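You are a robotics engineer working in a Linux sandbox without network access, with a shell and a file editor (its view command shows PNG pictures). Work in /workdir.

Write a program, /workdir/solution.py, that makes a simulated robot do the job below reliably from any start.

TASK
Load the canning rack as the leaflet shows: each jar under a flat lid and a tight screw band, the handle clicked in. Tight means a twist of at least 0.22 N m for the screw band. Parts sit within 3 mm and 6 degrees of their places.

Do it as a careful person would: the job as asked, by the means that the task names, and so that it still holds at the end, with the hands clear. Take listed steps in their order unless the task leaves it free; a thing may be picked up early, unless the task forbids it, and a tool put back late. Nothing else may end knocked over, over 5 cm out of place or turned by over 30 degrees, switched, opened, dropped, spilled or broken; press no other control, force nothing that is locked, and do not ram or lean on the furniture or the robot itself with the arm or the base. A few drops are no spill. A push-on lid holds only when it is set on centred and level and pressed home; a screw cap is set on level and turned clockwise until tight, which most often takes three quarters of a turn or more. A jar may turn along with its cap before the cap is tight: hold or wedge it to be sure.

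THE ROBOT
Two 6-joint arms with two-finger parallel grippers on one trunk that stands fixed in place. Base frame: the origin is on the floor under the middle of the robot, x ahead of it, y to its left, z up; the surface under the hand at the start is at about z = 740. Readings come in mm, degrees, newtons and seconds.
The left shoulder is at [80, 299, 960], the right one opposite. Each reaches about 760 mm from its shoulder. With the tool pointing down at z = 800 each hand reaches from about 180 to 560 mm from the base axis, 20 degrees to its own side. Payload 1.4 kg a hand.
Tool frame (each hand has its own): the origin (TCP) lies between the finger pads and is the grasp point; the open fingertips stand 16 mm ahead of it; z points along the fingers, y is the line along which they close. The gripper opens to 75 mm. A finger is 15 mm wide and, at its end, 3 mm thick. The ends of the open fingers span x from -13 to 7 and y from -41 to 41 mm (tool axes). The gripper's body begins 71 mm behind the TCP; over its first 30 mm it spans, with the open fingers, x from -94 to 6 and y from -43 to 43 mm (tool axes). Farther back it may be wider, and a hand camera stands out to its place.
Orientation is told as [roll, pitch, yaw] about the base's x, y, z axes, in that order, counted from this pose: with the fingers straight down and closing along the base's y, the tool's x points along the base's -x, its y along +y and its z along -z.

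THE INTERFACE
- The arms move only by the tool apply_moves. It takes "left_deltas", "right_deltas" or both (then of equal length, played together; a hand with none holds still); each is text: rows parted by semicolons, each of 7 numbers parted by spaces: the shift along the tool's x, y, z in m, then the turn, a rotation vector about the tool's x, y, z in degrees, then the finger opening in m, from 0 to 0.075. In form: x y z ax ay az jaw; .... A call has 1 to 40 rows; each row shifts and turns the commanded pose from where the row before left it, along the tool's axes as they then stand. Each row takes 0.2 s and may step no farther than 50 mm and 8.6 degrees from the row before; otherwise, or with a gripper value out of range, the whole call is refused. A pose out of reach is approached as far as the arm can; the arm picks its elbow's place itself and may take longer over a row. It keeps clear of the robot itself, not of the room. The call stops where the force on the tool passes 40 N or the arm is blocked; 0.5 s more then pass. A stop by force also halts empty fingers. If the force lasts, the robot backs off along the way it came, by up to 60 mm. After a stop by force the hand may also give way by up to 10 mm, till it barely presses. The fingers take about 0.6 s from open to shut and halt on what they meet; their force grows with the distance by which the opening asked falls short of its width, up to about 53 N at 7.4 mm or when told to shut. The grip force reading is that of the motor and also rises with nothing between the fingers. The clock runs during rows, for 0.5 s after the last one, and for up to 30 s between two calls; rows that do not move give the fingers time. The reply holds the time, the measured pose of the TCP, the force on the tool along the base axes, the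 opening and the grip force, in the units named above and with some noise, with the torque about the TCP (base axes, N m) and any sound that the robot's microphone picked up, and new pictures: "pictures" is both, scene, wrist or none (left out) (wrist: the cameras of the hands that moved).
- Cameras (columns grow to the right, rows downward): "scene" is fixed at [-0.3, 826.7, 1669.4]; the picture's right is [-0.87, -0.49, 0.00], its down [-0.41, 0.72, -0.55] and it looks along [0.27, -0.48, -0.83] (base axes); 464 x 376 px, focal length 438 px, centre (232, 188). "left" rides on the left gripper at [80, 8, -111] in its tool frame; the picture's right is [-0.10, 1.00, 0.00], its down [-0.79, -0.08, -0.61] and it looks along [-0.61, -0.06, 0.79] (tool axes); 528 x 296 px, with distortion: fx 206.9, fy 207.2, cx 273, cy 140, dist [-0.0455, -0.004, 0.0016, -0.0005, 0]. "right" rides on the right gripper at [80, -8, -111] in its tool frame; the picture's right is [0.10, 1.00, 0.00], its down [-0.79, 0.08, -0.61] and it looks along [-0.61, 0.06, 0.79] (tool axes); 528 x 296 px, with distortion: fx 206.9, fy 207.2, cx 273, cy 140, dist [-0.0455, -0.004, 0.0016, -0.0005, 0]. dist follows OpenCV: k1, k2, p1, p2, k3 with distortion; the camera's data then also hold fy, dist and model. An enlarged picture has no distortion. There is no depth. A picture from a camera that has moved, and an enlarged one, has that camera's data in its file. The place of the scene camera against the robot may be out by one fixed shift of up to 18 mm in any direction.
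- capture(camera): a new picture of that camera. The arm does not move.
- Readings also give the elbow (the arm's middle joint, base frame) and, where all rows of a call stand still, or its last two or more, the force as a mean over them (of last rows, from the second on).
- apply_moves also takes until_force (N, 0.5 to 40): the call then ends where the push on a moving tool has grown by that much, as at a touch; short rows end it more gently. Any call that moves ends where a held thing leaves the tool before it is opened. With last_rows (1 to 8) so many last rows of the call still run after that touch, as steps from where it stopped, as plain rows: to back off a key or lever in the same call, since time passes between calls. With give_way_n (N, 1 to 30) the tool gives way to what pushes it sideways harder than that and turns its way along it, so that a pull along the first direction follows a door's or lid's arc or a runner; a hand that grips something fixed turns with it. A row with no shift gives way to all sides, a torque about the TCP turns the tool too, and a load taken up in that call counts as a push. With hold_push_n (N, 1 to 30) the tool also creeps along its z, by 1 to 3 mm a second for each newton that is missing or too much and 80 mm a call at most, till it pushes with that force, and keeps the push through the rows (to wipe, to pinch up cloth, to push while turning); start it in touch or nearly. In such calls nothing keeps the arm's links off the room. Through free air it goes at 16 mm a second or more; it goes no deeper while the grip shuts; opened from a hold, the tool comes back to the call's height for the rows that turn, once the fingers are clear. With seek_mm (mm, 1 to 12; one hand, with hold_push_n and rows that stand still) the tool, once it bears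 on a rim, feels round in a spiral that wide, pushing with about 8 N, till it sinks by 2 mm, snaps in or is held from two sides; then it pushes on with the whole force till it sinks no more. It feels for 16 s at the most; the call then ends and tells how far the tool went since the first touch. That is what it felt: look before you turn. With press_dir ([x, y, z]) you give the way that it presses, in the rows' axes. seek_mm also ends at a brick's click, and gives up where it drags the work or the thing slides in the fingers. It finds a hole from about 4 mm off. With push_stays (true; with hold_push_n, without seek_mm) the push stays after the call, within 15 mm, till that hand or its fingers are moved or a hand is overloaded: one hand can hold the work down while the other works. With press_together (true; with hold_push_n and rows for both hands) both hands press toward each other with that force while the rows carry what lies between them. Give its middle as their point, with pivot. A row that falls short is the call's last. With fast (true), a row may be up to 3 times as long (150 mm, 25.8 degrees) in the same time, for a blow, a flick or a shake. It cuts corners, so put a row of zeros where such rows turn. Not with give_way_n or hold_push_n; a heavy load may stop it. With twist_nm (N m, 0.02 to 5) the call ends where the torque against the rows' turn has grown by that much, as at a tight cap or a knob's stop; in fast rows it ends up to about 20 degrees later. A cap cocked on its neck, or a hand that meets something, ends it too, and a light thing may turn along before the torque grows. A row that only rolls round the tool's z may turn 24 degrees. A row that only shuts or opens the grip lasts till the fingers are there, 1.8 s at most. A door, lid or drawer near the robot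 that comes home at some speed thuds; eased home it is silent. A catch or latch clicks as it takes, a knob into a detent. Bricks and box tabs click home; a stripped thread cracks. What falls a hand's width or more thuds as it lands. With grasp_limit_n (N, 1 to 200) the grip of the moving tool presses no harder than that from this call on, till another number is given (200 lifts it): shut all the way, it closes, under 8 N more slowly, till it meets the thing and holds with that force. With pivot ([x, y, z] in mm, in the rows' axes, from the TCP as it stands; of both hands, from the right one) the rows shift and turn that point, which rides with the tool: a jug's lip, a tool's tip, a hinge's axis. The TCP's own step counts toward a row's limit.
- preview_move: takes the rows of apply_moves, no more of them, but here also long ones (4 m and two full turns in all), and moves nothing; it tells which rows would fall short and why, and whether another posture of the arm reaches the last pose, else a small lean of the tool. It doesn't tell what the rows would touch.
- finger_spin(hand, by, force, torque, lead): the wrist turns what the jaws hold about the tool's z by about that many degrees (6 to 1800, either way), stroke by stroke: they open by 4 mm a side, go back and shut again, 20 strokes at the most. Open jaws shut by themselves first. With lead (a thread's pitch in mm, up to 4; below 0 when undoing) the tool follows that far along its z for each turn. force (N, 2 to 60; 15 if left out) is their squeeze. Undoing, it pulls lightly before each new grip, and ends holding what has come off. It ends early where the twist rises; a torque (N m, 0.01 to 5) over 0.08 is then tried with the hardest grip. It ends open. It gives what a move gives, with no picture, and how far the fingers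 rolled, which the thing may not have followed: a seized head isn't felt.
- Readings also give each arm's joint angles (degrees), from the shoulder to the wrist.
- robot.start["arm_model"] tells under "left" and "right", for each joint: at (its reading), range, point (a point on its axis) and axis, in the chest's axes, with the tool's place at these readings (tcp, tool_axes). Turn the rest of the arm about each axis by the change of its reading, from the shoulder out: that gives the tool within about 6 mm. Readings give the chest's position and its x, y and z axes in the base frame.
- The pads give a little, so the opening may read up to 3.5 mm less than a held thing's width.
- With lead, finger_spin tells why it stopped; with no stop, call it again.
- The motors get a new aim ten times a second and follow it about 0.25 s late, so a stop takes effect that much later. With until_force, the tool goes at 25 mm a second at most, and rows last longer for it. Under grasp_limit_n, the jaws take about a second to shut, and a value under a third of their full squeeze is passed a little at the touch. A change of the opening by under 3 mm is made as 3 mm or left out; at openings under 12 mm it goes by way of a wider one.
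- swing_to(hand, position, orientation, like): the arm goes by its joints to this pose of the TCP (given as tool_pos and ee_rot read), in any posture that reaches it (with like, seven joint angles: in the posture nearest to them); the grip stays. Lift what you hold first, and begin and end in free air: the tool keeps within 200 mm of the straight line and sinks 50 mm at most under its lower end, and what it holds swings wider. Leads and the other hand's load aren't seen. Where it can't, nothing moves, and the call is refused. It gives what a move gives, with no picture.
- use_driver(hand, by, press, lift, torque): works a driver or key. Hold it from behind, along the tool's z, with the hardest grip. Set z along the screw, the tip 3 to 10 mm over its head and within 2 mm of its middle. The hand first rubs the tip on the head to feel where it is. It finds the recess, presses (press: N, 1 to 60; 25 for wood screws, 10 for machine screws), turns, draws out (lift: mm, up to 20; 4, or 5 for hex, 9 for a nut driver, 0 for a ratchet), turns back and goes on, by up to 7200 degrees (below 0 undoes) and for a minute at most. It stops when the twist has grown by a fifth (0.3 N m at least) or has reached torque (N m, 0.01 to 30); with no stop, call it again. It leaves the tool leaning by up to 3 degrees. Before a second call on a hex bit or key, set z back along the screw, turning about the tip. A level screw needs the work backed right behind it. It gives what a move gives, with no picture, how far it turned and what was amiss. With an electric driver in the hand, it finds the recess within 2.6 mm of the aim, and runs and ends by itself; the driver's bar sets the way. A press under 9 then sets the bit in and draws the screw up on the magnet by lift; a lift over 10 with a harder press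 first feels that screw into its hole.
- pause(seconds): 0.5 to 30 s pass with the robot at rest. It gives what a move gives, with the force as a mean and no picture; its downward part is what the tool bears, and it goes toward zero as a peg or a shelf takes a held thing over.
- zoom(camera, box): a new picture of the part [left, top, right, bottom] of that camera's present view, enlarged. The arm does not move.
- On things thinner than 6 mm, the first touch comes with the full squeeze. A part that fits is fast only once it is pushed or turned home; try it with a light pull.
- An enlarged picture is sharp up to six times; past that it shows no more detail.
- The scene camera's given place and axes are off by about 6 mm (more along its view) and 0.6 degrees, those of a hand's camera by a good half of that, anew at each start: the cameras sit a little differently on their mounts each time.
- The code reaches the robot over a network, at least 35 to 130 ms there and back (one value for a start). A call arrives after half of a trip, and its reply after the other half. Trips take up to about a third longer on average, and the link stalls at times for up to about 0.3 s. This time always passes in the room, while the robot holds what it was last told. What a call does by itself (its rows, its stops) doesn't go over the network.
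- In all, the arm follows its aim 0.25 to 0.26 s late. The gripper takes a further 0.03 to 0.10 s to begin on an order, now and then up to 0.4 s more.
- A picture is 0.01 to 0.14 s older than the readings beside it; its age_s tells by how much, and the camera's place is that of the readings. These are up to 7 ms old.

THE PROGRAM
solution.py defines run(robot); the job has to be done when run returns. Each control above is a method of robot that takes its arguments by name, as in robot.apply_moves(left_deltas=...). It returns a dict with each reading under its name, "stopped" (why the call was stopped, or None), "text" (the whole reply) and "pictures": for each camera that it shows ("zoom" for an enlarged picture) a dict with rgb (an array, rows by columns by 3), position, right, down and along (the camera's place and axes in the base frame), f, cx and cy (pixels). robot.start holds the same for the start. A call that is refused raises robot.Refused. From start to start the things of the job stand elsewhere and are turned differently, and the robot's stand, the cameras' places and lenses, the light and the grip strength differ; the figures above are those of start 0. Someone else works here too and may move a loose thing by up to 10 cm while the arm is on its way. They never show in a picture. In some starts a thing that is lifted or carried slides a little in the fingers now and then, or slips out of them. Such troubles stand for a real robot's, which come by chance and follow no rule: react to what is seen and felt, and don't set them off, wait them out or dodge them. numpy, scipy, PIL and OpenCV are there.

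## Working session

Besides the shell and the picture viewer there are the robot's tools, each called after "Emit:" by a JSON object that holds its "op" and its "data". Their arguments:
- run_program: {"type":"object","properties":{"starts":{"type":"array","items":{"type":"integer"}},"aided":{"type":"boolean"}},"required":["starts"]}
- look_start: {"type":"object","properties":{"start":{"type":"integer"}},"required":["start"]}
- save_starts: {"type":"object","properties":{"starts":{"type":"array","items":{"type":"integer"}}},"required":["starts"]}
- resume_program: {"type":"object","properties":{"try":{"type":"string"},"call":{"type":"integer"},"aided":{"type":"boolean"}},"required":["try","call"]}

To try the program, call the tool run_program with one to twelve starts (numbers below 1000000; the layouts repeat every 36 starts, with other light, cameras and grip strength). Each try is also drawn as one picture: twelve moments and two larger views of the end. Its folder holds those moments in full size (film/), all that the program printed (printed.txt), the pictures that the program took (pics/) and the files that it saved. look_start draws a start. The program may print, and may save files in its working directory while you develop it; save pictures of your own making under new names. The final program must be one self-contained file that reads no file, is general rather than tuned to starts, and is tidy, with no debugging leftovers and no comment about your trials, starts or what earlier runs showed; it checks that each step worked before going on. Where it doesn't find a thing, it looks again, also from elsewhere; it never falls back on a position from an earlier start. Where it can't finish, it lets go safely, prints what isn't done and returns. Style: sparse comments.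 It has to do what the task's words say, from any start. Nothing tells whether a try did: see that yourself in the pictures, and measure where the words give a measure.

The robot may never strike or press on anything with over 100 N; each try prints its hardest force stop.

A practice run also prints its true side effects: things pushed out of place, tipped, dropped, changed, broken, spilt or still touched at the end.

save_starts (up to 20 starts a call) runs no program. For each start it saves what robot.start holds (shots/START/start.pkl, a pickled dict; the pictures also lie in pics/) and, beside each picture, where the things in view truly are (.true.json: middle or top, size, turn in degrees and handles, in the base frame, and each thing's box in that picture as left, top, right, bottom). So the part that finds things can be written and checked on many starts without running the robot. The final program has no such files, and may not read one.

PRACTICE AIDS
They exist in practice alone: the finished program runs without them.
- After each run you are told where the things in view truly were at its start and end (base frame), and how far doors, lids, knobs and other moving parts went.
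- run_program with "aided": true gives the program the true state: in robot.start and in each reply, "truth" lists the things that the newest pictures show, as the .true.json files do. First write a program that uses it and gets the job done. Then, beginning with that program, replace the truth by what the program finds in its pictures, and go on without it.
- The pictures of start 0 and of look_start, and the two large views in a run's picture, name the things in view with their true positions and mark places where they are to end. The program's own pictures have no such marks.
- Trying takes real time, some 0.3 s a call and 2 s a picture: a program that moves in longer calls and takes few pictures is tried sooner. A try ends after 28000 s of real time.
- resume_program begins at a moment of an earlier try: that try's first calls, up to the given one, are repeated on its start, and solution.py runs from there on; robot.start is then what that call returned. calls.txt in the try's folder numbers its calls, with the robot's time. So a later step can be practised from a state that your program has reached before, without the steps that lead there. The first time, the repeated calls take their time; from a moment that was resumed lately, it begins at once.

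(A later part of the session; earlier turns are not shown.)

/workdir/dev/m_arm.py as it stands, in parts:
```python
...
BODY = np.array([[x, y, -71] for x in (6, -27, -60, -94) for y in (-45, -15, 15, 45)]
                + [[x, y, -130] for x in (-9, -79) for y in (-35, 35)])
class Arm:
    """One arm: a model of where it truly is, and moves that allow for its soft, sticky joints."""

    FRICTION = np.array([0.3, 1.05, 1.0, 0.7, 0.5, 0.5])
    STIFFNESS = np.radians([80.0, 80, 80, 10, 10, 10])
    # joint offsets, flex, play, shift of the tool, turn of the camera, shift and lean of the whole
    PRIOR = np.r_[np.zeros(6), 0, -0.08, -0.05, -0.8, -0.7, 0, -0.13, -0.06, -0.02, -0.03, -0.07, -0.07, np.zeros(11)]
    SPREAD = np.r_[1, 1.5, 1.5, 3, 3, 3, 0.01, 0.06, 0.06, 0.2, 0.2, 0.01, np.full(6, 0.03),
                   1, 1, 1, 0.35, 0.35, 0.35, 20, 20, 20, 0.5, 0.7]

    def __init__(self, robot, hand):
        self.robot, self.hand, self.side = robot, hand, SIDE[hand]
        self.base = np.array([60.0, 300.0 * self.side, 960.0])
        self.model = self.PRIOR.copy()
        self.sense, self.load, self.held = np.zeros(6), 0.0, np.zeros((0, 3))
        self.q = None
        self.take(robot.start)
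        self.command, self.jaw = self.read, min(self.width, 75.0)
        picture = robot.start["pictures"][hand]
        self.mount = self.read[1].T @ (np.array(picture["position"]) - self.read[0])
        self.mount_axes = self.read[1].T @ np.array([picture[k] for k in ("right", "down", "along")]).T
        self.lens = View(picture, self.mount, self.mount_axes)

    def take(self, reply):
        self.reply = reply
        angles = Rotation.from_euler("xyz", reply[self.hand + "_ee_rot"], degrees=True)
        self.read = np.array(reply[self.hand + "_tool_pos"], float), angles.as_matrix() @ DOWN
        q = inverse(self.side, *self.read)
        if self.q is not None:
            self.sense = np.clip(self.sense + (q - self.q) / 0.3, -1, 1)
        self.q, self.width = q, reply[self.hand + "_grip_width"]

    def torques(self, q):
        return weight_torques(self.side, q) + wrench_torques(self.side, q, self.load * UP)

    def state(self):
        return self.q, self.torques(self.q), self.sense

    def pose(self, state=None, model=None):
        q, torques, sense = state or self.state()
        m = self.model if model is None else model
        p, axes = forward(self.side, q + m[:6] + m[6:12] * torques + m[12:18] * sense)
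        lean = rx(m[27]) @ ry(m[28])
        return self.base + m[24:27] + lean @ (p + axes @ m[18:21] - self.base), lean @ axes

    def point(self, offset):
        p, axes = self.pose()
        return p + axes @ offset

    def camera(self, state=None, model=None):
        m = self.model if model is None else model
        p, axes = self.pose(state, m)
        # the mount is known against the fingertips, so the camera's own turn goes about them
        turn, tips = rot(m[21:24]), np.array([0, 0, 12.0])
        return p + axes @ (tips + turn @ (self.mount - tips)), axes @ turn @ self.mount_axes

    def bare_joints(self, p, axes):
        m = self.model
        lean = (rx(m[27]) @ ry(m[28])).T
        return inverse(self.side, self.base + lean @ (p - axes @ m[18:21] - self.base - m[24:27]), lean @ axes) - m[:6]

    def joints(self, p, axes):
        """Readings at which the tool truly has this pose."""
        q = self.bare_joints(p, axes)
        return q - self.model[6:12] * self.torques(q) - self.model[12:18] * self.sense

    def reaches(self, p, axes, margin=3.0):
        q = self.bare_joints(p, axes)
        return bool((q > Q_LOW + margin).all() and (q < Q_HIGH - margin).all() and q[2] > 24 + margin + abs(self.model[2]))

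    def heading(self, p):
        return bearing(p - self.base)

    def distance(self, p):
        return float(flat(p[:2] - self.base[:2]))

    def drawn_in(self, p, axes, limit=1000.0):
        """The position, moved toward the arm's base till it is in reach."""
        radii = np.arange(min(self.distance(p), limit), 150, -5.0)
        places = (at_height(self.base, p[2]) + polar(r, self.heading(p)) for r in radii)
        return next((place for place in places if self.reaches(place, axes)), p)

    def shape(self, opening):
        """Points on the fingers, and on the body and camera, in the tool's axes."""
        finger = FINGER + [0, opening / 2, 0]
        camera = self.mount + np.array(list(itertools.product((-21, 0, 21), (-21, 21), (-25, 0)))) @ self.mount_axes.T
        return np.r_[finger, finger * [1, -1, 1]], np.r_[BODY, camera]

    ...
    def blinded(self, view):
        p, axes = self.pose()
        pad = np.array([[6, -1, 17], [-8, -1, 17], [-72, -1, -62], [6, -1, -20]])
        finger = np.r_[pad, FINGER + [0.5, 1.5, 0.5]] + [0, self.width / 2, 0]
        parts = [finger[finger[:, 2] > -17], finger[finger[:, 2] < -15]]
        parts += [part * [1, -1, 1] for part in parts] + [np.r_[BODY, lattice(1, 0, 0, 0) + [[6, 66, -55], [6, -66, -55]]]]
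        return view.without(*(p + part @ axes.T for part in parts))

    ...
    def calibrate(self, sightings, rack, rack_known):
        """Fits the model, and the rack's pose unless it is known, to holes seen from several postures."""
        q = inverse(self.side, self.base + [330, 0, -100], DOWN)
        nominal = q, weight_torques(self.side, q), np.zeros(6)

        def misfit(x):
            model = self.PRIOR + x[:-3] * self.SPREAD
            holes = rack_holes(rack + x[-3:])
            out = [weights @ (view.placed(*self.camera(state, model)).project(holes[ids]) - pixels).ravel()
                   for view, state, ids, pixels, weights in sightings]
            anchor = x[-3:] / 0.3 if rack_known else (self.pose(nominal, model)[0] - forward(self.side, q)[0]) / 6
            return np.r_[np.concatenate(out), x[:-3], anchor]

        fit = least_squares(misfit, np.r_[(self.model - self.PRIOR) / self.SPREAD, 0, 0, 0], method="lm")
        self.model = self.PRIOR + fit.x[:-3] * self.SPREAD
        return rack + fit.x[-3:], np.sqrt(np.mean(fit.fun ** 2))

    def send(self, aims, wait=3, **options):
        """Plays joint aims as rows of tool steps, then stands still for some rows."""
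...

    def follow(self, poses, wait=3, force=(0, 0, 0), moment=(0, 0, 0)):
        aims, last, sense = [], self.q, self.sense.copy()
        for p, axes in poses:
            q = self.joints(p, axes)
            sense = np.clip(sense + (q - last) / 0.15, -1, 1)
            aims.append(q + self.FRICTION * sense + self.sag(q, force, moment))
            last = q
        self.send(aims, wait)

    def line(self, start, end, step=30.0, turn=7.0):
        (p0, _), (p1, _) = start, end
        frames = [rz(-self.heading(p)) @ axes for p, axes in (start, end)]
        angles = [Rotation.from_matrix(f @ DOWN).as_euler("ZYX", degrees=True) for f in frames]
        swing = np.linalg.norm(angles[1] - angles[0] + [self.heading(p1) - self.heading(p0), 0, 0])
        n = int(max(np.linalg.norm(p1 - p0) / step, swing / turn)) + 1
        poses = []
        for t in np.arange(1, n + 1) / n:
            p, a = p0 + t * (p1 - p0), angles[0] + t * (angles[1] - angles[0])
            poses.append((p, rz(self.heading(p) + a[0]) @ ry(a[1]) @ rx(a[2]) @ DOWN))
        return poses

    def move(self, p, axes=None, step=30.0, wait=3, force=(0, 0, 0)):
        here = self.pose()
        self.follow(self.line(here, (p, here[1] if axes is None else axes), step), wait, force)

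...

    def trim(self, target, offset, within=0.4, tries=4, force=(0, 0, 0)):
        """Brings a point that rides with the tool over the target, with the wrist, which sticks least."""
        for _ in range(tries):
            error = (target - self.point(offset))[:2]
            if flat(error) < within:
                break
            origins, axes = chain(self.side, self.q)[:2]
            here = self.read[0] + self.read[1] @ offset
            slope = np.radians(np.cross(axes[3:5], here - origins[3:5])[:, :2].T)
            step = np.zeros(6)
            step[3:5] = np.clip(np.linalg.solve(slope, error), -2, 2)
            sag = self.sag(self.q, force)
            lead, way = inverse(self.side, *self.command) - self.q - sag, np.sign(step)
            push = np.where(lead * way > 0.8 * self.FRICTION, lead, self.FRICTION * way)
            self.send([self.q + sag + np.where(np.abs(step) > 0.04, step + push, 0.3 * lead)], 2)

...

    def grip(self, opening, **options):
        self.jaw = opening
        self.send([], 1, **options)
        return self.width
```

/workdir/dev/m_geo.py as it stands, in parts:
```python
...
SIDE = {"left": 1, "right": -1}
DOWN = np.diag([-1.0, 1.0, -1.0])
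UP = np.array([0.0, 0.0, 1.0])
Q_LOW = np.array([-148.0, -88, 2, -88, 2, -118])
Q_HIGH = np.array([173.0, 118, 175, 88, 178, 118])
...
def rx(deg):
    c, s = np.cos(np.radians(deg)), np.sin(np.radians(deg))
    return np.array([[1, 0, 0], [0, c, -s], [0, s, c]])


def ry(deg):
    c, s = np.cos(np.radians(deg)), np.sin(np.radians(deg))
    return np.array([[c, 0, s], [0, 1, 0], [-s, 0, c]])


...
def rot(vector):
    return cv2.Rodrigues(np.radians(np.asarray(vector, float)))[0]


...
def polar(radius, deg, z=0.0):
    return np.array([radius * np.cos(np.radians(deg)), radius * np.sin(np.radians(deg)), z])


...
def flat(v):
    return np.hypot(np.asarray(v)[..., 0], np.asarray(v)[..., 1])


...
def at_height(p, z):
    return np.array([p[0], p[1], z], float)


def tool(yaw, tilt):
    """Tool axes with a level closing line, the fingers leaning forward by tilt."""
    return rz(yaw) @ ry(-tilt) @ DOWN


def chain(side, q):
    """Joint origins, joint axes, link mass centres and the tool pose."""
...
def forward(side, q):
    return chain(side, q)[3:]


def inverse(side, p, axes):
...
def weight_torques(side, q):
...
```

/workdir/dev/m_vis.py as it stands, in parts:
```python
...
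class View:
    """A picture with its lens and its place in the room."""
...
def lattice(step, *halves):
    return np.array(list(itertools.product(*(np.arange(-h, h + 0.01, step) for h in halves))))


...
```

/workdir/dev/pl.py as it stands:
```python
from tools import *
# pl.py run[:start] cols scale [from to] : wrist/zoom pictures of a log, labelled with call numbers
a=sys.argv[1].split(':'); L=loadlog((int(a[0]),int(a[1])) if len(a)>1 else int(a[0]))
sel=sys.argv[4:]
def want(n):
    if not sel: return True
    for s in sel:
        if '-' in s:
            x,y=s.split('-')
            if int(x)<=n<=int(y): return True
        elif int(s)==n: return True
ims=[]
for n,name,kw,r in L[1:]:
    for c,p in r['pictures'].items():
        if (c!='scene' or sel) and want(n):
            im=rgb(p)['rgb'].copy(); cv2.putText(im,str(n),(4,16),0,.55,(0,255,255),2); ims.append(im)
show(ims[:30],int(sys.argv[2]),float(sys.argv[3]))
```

```bash
cd /workdir/dev; cat data.py | head -40; python3 - <<'E'
import json,glob,numpy as np
for s in range(20):
    T={}
    for f in glob.glob(f'/workdir/shots/{s}/pics/*.true.json'):
        d=json.load(open(f)); d=d if isinstance(d,list) else d.get('things',d)
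        for t in d: T[t['name'],tuple(t['centre'])]=t
    ly=[(t['centre'],t['yaw'],t['tilt']) for t in T.values() if 'jelly' in t['name'] and t['tilt']>30]
    h=[t['centre'] for t in T.values() if 'handle' in t['name']]
    b=sorted(round(float(np.hypot(t['centre'][0]-60,t['centre'][1]+300))) for t in T.values() if 'band' in t['name'])
    r=[t['centre'] for t in T.values() if 'rack' in t['name']]
    print(s,r,'lying',ly,'handle',h,'bands',b)
print(list(T.values())[0])
E
```

```text
from tools import *
import os, itertools
for _f in ('m_geo.py','m_vis.py','m_find.py','m_arm.py'):
    if os.path.exists('/workdir/dev/'+_f): exec(open('/workdir/dev/'+_f).read())
class Fake:
    def __init__(s,start): s.start=start
def replay(run,start=None):
    L=loadlog(run); st=start or L[0][3]
    for h in ('left','right'): st['pictures'][h].setdefault('rgb',np.zeros((296,528,3),np.uint8))
    arms={h:Arm(Fake(st),h) for h in ('left','right')}; out=[]
    for n,name,kw,r in L[1:]:
        for h in arms:
            if h+'_tool_pos' in r: arms[h].take(r)
        for c,p in r['pictures'].items():
            h=kw.get('camera')
            if h in arms: out.append(dict(n=n,hand=h,note=r['note'],pic=rgb(p),state=arms[h].state(),truth=r.get('truth'),width=arms[h].width,zoom=c=='zoom'))
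    T=[]
    for e in L:
        for t in e[3].get('truth') or []:
            if not any(u['name']==t['name'] and np.linalg.norm(np.subtract(u['centre'],t['centre']))<5 for u in T): T.append(t)
    place(arms,out)
    return arms,out,T
def place(arms,out):
    for e in out:
        a=arms[e['hand']]; a.q,_,a.sense=e['state']; a.width=e['width']
        e['view']=a.blinded(View(e['pic'],*a.camera(e['state']))); e['pose']=a.pose(e['state'])
STARTS=[0,1,2,4,6,7,10,12,16,18]
def survey(s):
    M=pickle.load(open('/workdir/dev/M17.pkl','rb')); arms,out,T=replay((16,s))
    for h in arms: arms[h].model,arms[h].mount=M[s,h]
    place(arms,out); return arms,out,T,M[s]
def bright(v): return (255*(v.rgb/255)**.7).astype(np.uint8)
def dots(view,P,im=None,k=2,col=(0,255,0)):
    if im is None: im=cv2.resize(bright(view),None,fx=k,fy=k,interpolation=cv2.INTER_CUBIC)
    for p in view.project(P): cv2.circle(im,tuple(np.rint((p+.5)*k-.5).astype(int)),1,col,-1)
    return im
def crop(view,im,c,k=2,r=42,size=260):
    p=(view.project(c)+.5)*k; h=r*view.scale(c)*k
    return cv2.warpAffine(im,np.array([[size/2/h,0,size/2-p[0]*size/2/h],[0,size/2/h,size/2-p[1]*size/2/h]]),(size,size),flags=cv2.INTER_AREA)
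TOP={'jar':37,'lid':2.5,'band':7}; NAME={'jar':'filled jelly jar','lid':'flat jar lid','band':'screw band'}
0 [[404.0, 290.0, 759.0]] lying [] handle [] bands [391, 442, 535]
1 [[455.0, 254.0, 759.0]] lying [([484.0, 743.0, 767.0], 178.0, 90)] handle [] bands [448, 563, 645]
2 [[579.0, 256.0, 759.0]] lying [] handle [] bands [381, 487, 530]
3 [[413.0, 254.0, 759.0]] lying [] handle [] bands [380, 405, 437]
4 [[415.0, 196.0, 759.0]] lying [([315.0, 696.0, 767.0], 4.0, 90)] handle [] bands [422, 446, 523]
5 [[461.0, 199.0, 759.0]] lying [] handle [] bands [249, 402, 482]
6 [[476.0, 185.0, 759.0]] lying [] handle [] bands [426, 438, 569]
7 [[531.0, 248.0, 759.0]] lying [] handle [] bands [446, 528, 578]
8 [[479.0, 287.0, 759.0]] lying [] handle [] bands [429, 511, 537]
9 [[435.0, 257.0, 759.0]] lying [] handle [] bands [322, 476, 531]
10 [[452.0, 184.0, 759.0]] lying [([377.0, 686.0, 767.0], -174.0, 90)] handle [] bands [389, 421, 453]
11 [[397.0, 315.0, 759.0]] lying [] handle [] bands [427, 445, 542]
12 [[470.0, 189.0, 759.0]] lying [] handle [] bands [475, 536, 627]
13 [[343.0, 194.0, 759.0]] lying [] handle [] bands [261, 389, 442]
14 [[382.0, 178.0, 759.0]] lying [] handle [] bands [358, 421, 469]
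15 [[458.0, 197.0, 759.0]] lying [] handle [] bands [355, 392, 496]
16 [[515.0, 195.0, 759.0]] lying [([365.0, 681.0, 768.0], -6.0, 90)] handle [] bands [415, 510, 526]
17 [[385.0, 292.0, 759.0]] lying [] handle [] bands [314, 376, 526]
18 [[532.0, 245.0, 759.0]] lying [([557.0, 740.0, 768.0], 177.0, 90)] handle [] bands [488, 538, 573]
19 [[415.0, 295.0, 759.0]] lying [] handle [] bands [394, 513, 561]
{'name': 'canning rack', 'centre': [415.0, 295.0, 759.0], 'size': [246.0, 246.0, 38.0], 'yaw': -90.0, 'tilt': 0, 'foot_top_z': [740.0, 778.0], 'box': [59, 73, 195, 181]}
```

```bash
cd /workdir/dev; python3 pl.py 18:6 3 0.8 332 346-349 368-369; ls /workdir/runs/018_start6 /workdir/runs/015*; cat /workdir/runs/015*/result* 2>/dev/null | head
```

```text
/workdir/runs/015_start0:
calls.txt
film
film.png
log.pkl
pics
printed.txt
solution.py

/workdir/runs/018_start6:
calls.txt
film
film.png
log.pkl
notes.txt
pics
printed.txt
solution.py
states.pkl
```

View /workdir/dev/sheet.png

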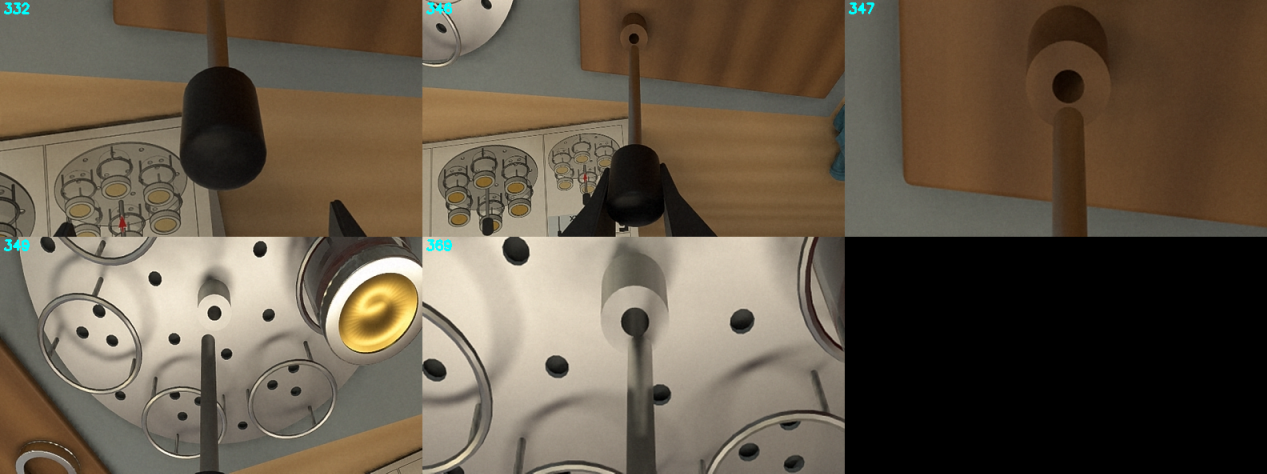

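```bash
cd /workdir/dev; cp m_arm.py old/m_arm_v1.py; cp m_job.py old/m_job_v1.py; cp m_work.py old/m_work_v1.py; python3 - <<'E'
s=open('m_arm.py').read()
def rep(a,b):
    global s
    assert s.count(a)==1,a
    s=s.replace(a,b)
def between(a,b,new):
    global s
    i=s.index(a); j=s.index(b,i) if b else len(s)
    s=s[:i]+new+s[j:]
between('    FRICTION =','    def point(','''    STIFFNESS = np.radians([80.0, 80, 80, 10, 10, 10])
    # degrees by which a joint trails its command: unloaded, and per N m as it sinks and as it lifts
    FRICTION = np.array([[0.3, 0.25, 0.3, 0.6, 0.5, 0.45], [0, 0.075, 0.09, 0.3, 0.3, 0], [0, 0.135, 0.15, 0.35, 0.3, 0]])
    BREAKAWAY = np.array([0.15, 0.4, 0.3, 0.05, 0.22, 0.2])
    # joint offsets, flex, play, shift of the tool, turn of the camera, shift and lean of the whole
    PRIOR = np.r_[np.zeros(6), -0.04, -0.05, -0.05, -0.58, -0.66, -0.2, -0.125, 0, 0, 0, -0.02, -0.05, np.zeros(11)]
    SPREAD = np.r_[1, 1.5, 1.5, 3, 3, 3, 0.01, 0.04, 0.04, 0.2, 0.2, 0.01, 0.035, 0.01, 0.01, 0.02, 0.02, 0.03,
                   1, 1, 1, 0.35, 0.35, 0.35, 20, 20, 20, 0.5, 0.7]

    def __init__(self, robot, hand):
        self.robot, self.hand, self.side = robot, hand, SIDE[hand]
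        self.base = np.array([60.0, 300.0 * self.side, 960.0])
        self.model = self.PRIOR.copy()
        self.load, self.held, self.clicks = 0.0, np.zeros((0, 3)), 0
        self.take(robot.start)
        self.command, self.jaw = self.read, min(self.width, 75.0)
        picture = robot.start["pictures"][hand]
        self.mount = self.read[1].T @ (np.array(picture["position"]) - self.read[0])
        self.mount_axes = self.read[1].T @ np.array([picture[k] for k in ("right", "down", "along")]).T
        self.lens = View(picture, self.mount, self.mount_axes)

    def take(self, reply):
        self.reply = reply
        angles = Rotation.from_euler("xyz", reply[self.hand + "_ee_rot"], degrees=True)
        self.read = np.array(reply[self.hand + "_tool_pos"], float), angles.as_matrix() @ DOWN
        self.q, self.width = inverse(self.side, *self.read), reply[self.hand + "_grip_width"]
        self.clicks += "click" in reply.get("text", "")

    def lead(self):
        return inverse(self.side, *self.command) - self.q

    def state(self):
        """The joints' readings and the motors' torques."""
        return self.q, weight_torques(self.side, self.q) + self.STIFFNESS * self.lead()

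    def slack(self, torques, model):
        """By how much the joints truly stand off their readings."""
        return model[:6] + model[6:12] * torques + model[12:18] * np.tanh(torques / (0.022 * np.degrees(self.STIFFNESS) ** 0.5 * 0 + PLAY))

    def pose(self, state=None, model=None):
        q, torques = state or self.state()
        m = self.model if model is None else model
        p, axes = forward(self.side, q + self.slack(torques, m))
        lean = rx(m[27]) @ ry(m[28])
        return self.base + m[24:27] + lean @ (p + axes @ m[18:21] - self.base), lean @ axes

'''.replace("(0.022 * np.degrees(self.STIFFNESS) ** 0.5 * 0 + PLAY)","self.PLAY").replace("    # joint offsets, flex","    PLAY = np.array([0.25, 0.8, 0.8, 0.07, 0.05, 0.05])\n    # joint offsets, flex"))
between('    def bare_joints','    def heading','''    def joints(self, p, axes):
        """The true joint angles that give the tool this pose."""
        m = self.model
        lean = (rx(m[27]) @ ry(m[28])).T
        return inverse(self.side, self.base + lean @ (p - axes @ m[18:21] - self.base - m[24:27]), lean @ axes)

    def reaches(self, p, axes, margin=3.0):
        """Whether the joints allow a pose, and the hand keeps clear of the robot there."""
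        q = self.joints(p, axes) - self.model[:6]
        within = (q > Q_LOW + margin).all() and (q < Q_HIGH - margin).all() and q[2] > 24 + margin + abs(self.model[2])
        nearest = 172 + margin + np.clip(185 * axes[:, 2] @ polar(1, self.heading(p)), -25, 100)
        return bool(within and self.distance(p) > nearest and (p[0] > 215 + margin or self.side * p[1] > 380))

''')
between('    def drawn_in','    def shape','''    def drawn_in(self, p, axes, limit=1000.0):
        """The position, moved toward or away from the arm's base till it is in reach."""
        radius, heading = min(self.distance(p), limit), self.heading(p)
        radii = sorted(radius + np.arange(-300, 150, 5.0), key=lambda r: abs(r - radius))
        places = (at_height(self.base, p[2]) + polar(r, heading) for r in radii if r > 100)
        return next((place for place in places if self.reaches(place, axes)), p)

''')
rep("[np.r_[BODY, lattice(1, 0, 0, 0) + [[6, 66, -55], [6, -66, -55]]]]","[np.r_[BODY, [[6, 66, -55], [6, -66, -55]]]]")
rep("nominal = q, weight_torques(self.side, q), np.zeros(6)","nominal = q, weight_torques(self.side, q)")
between('    def follow','    def line','''    def drag(self, q, way):
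        weight = weight_torques(self.side, q)
        return way * (self.FRICTION[0] + np.abs(weight) * np.where(way * weight > 0, self.FRICTION[2], self.FRICTION[1]))

    def follow(self, poses, wait=3, force=(0, 0, 0), moment=(0, 0, 0)):
        """Goes through true poses while pushing and twisting as told."""
        last = self.q + self.slack(self.state()[1], self.model)
        way, aims = np.clip((self.lead() - self.sag(self.q)) / self.drag(self.q, 1), -1, 1), []
        for p, axes in poses:
            true = self.joints(p, axes)
            q = true - self.model[:6]
            way = np.clip(way + (true - last) / 0.15, -1, 1)
            lead = self.drag(q, way) + self.sag(q, force, moment)
            aims.append(true - self.slack(weight_torques(self.side, q) + self.STIFFNESS * lead, self.model) + lead)
            last = true
        self.send(aims, wait)

''')
between('    def trim','    def grip','''    def slopes(self, offset):
        """How far a point that rides with the tool goes for a degree of each joint."""
        origins, axes = chain(self.side, self.q)[:2]
        return np.radians(np.cross(axes, self.read[0] + self.read[1] @ offset - origins)).T

    def trim(self, target, offset, within, level, tries=5):
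        """Nudges a riding point to the target with short pulses, which beat the joints' sticking."""
        extra = np.zeros(6)
        for count in range(tries + 1):
            slopes, step, error = self.slopes(offset), np.zeros(6), target - self.point(offset)
            step[[1, 3, 4]] = np.clip(np.linalg.solve(slopes[:, [1, 3, 4]], error), -2.5, 2.5)
            sizes = np.abs(step) * np.linalg.norm(slopes, axis=0)
            if flat(sizes[3:5]) < within and sizes[1] < level or count == tries:
                return count < tries
            step[sizes < [0, level, 0, 0.55 * within, 0.55 * within, 0]] = 0
            way, start, sag = np.sign(step), self.q, self.sag(self.q)
            pulse = self.drag(start, way) + way * (self.BREAKAWAY + extra) + step / [1, 1, 1, 0.72, 0.65, 1]
            self.send([start + sag + pulse] * 2 + [start + sag + 0.8 * step], 0)
            extra = np.clip(extra + 0.6 * way * (step - self.q + start), -0.4, 0.8)

    def settle(self, target, offset, axes, within=1.0, level=2.5, step=12.0):
        """Takes a point that rides with the tool to the target, as closely as asked."""
        for _ in range(2):
            self.move(target - axes @ offset, axes, step, 2)
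            if np.linalg.norm(target - self.point(offset)) < 8:
                break
        return self.trim(target, offset, within, level)

    def arc(self, offset):
        """The way of a riding point, for each millimetre of height, when the shoulder alone turns."""
        slope = self.slopes(offset)[:, 1]
        return slope / slope[2]

    def lower(self, offset, z, press):
        """Sinks by the shoulder alone, so that the other joints stay stuck where they were trimmed."""
        step = np.zeros(6)
        step[1] = max(self.point(offset)[2] - z, 1.0) / -self.slopes(offset)[2, 1]
        start = self.q + self.drag(self.q, np.sign(step))
        self.send([start + t * step + self.sag(self.q, -t * press * UP) for t in (0.4, 0.7, 1.0)], 1)

    def land(self, target, offset, axes, height, within, press):
        """Sets a riding point down on the target from some height; gives how far off it has come to rest."""
        self.move(target + height * UP - axes @ offset, axes, 15.0, 2)
        self.trim(target + height * self.arc(offset), offset, within, 0.45 * height, 6)
        self.lower(offset, target[2] - 1, press)
        return self.point(offset) - target

''')
open('m_arm.py','w').write(s)
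E
cat > g4.py <<'E'
from tools import *
for f in ('m_geo.py','m_vis.py','m_arm.py'): exec(open(f).read())
st=pickle.load(open('/workdir/shots/1/start.pkl','rb'))
class R: start=st
arm=Arm(R,'left')
fing,body=arm.shape(75)
for c in ((484,743),(315,696),(557,740),(590,760)):
    out=[]
    for skew in (0,-8,-15):
      for roll in (0,10,20,-10,-20):
        for tilt in range(0,66,5):
          for along in (0,-12):
            axes=rot(polar(roll,90))@tool(90+skew,tilt); p=np.array([*c,768.])+[0,along,0]-axes@[-3,0,2]
            low=(p+fing@axes.T)[:,2].min()-740,(p+body@axes.T)[:,2].min()-750
            if arm.reaches(p,axes) and low[0]>3 and low[1]>0: out.append((abs(skew)+abs(roll)+.2*abs(tilt-20)+.3*abs(along),skew,roll,tilt,along,*np.round(low)))
    print(c,len(out),sorted(out)[:4])
E
python3 g4.py
```

```text
(484, 743) 65 [(4.0, 0, 0, 40, 0, np.float64(12.0), np.float64(28.0)), (5.0, 0, 0, 45, 0, np.float64(12.0), np.float64(15.0)), (6.0, 0, 0, 50, 0, np.float64(12.0), np.float64(3.0)), (6.6, 0, 0, 35, -12, np.float64(12.0), np.float64(40.0))]
(315, 696) 192 [(0.0, 0, 0, 20, 0, np.float64(12.0), np.float64(76.0)), (1.0, 0, 0, 15, 0, np.float64(13.0), np.float64(86.0)), (1.0, 0, 0, 25, 0, np.float64(12.0), np.float64(64.0)), (2.0, 0, 0, 10, 0, np.float64(13.0), np.float64(88.0))]
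(557, 740) 9 [(19.6, 0, -10, 50, -12, np.float64(6.0), np.float64(1.0)), (21.0, -15, 0, 50, 0, np.float64(12.0), np.float64(3.0)), (23.0, -8, -10, 45, 0, np.float64(5.0), np.float64(10.0)), (24.6, -15, 0, 50, -12, np.float64(12.0), np.float64(3.0))]
(590, 760) 0 []
```

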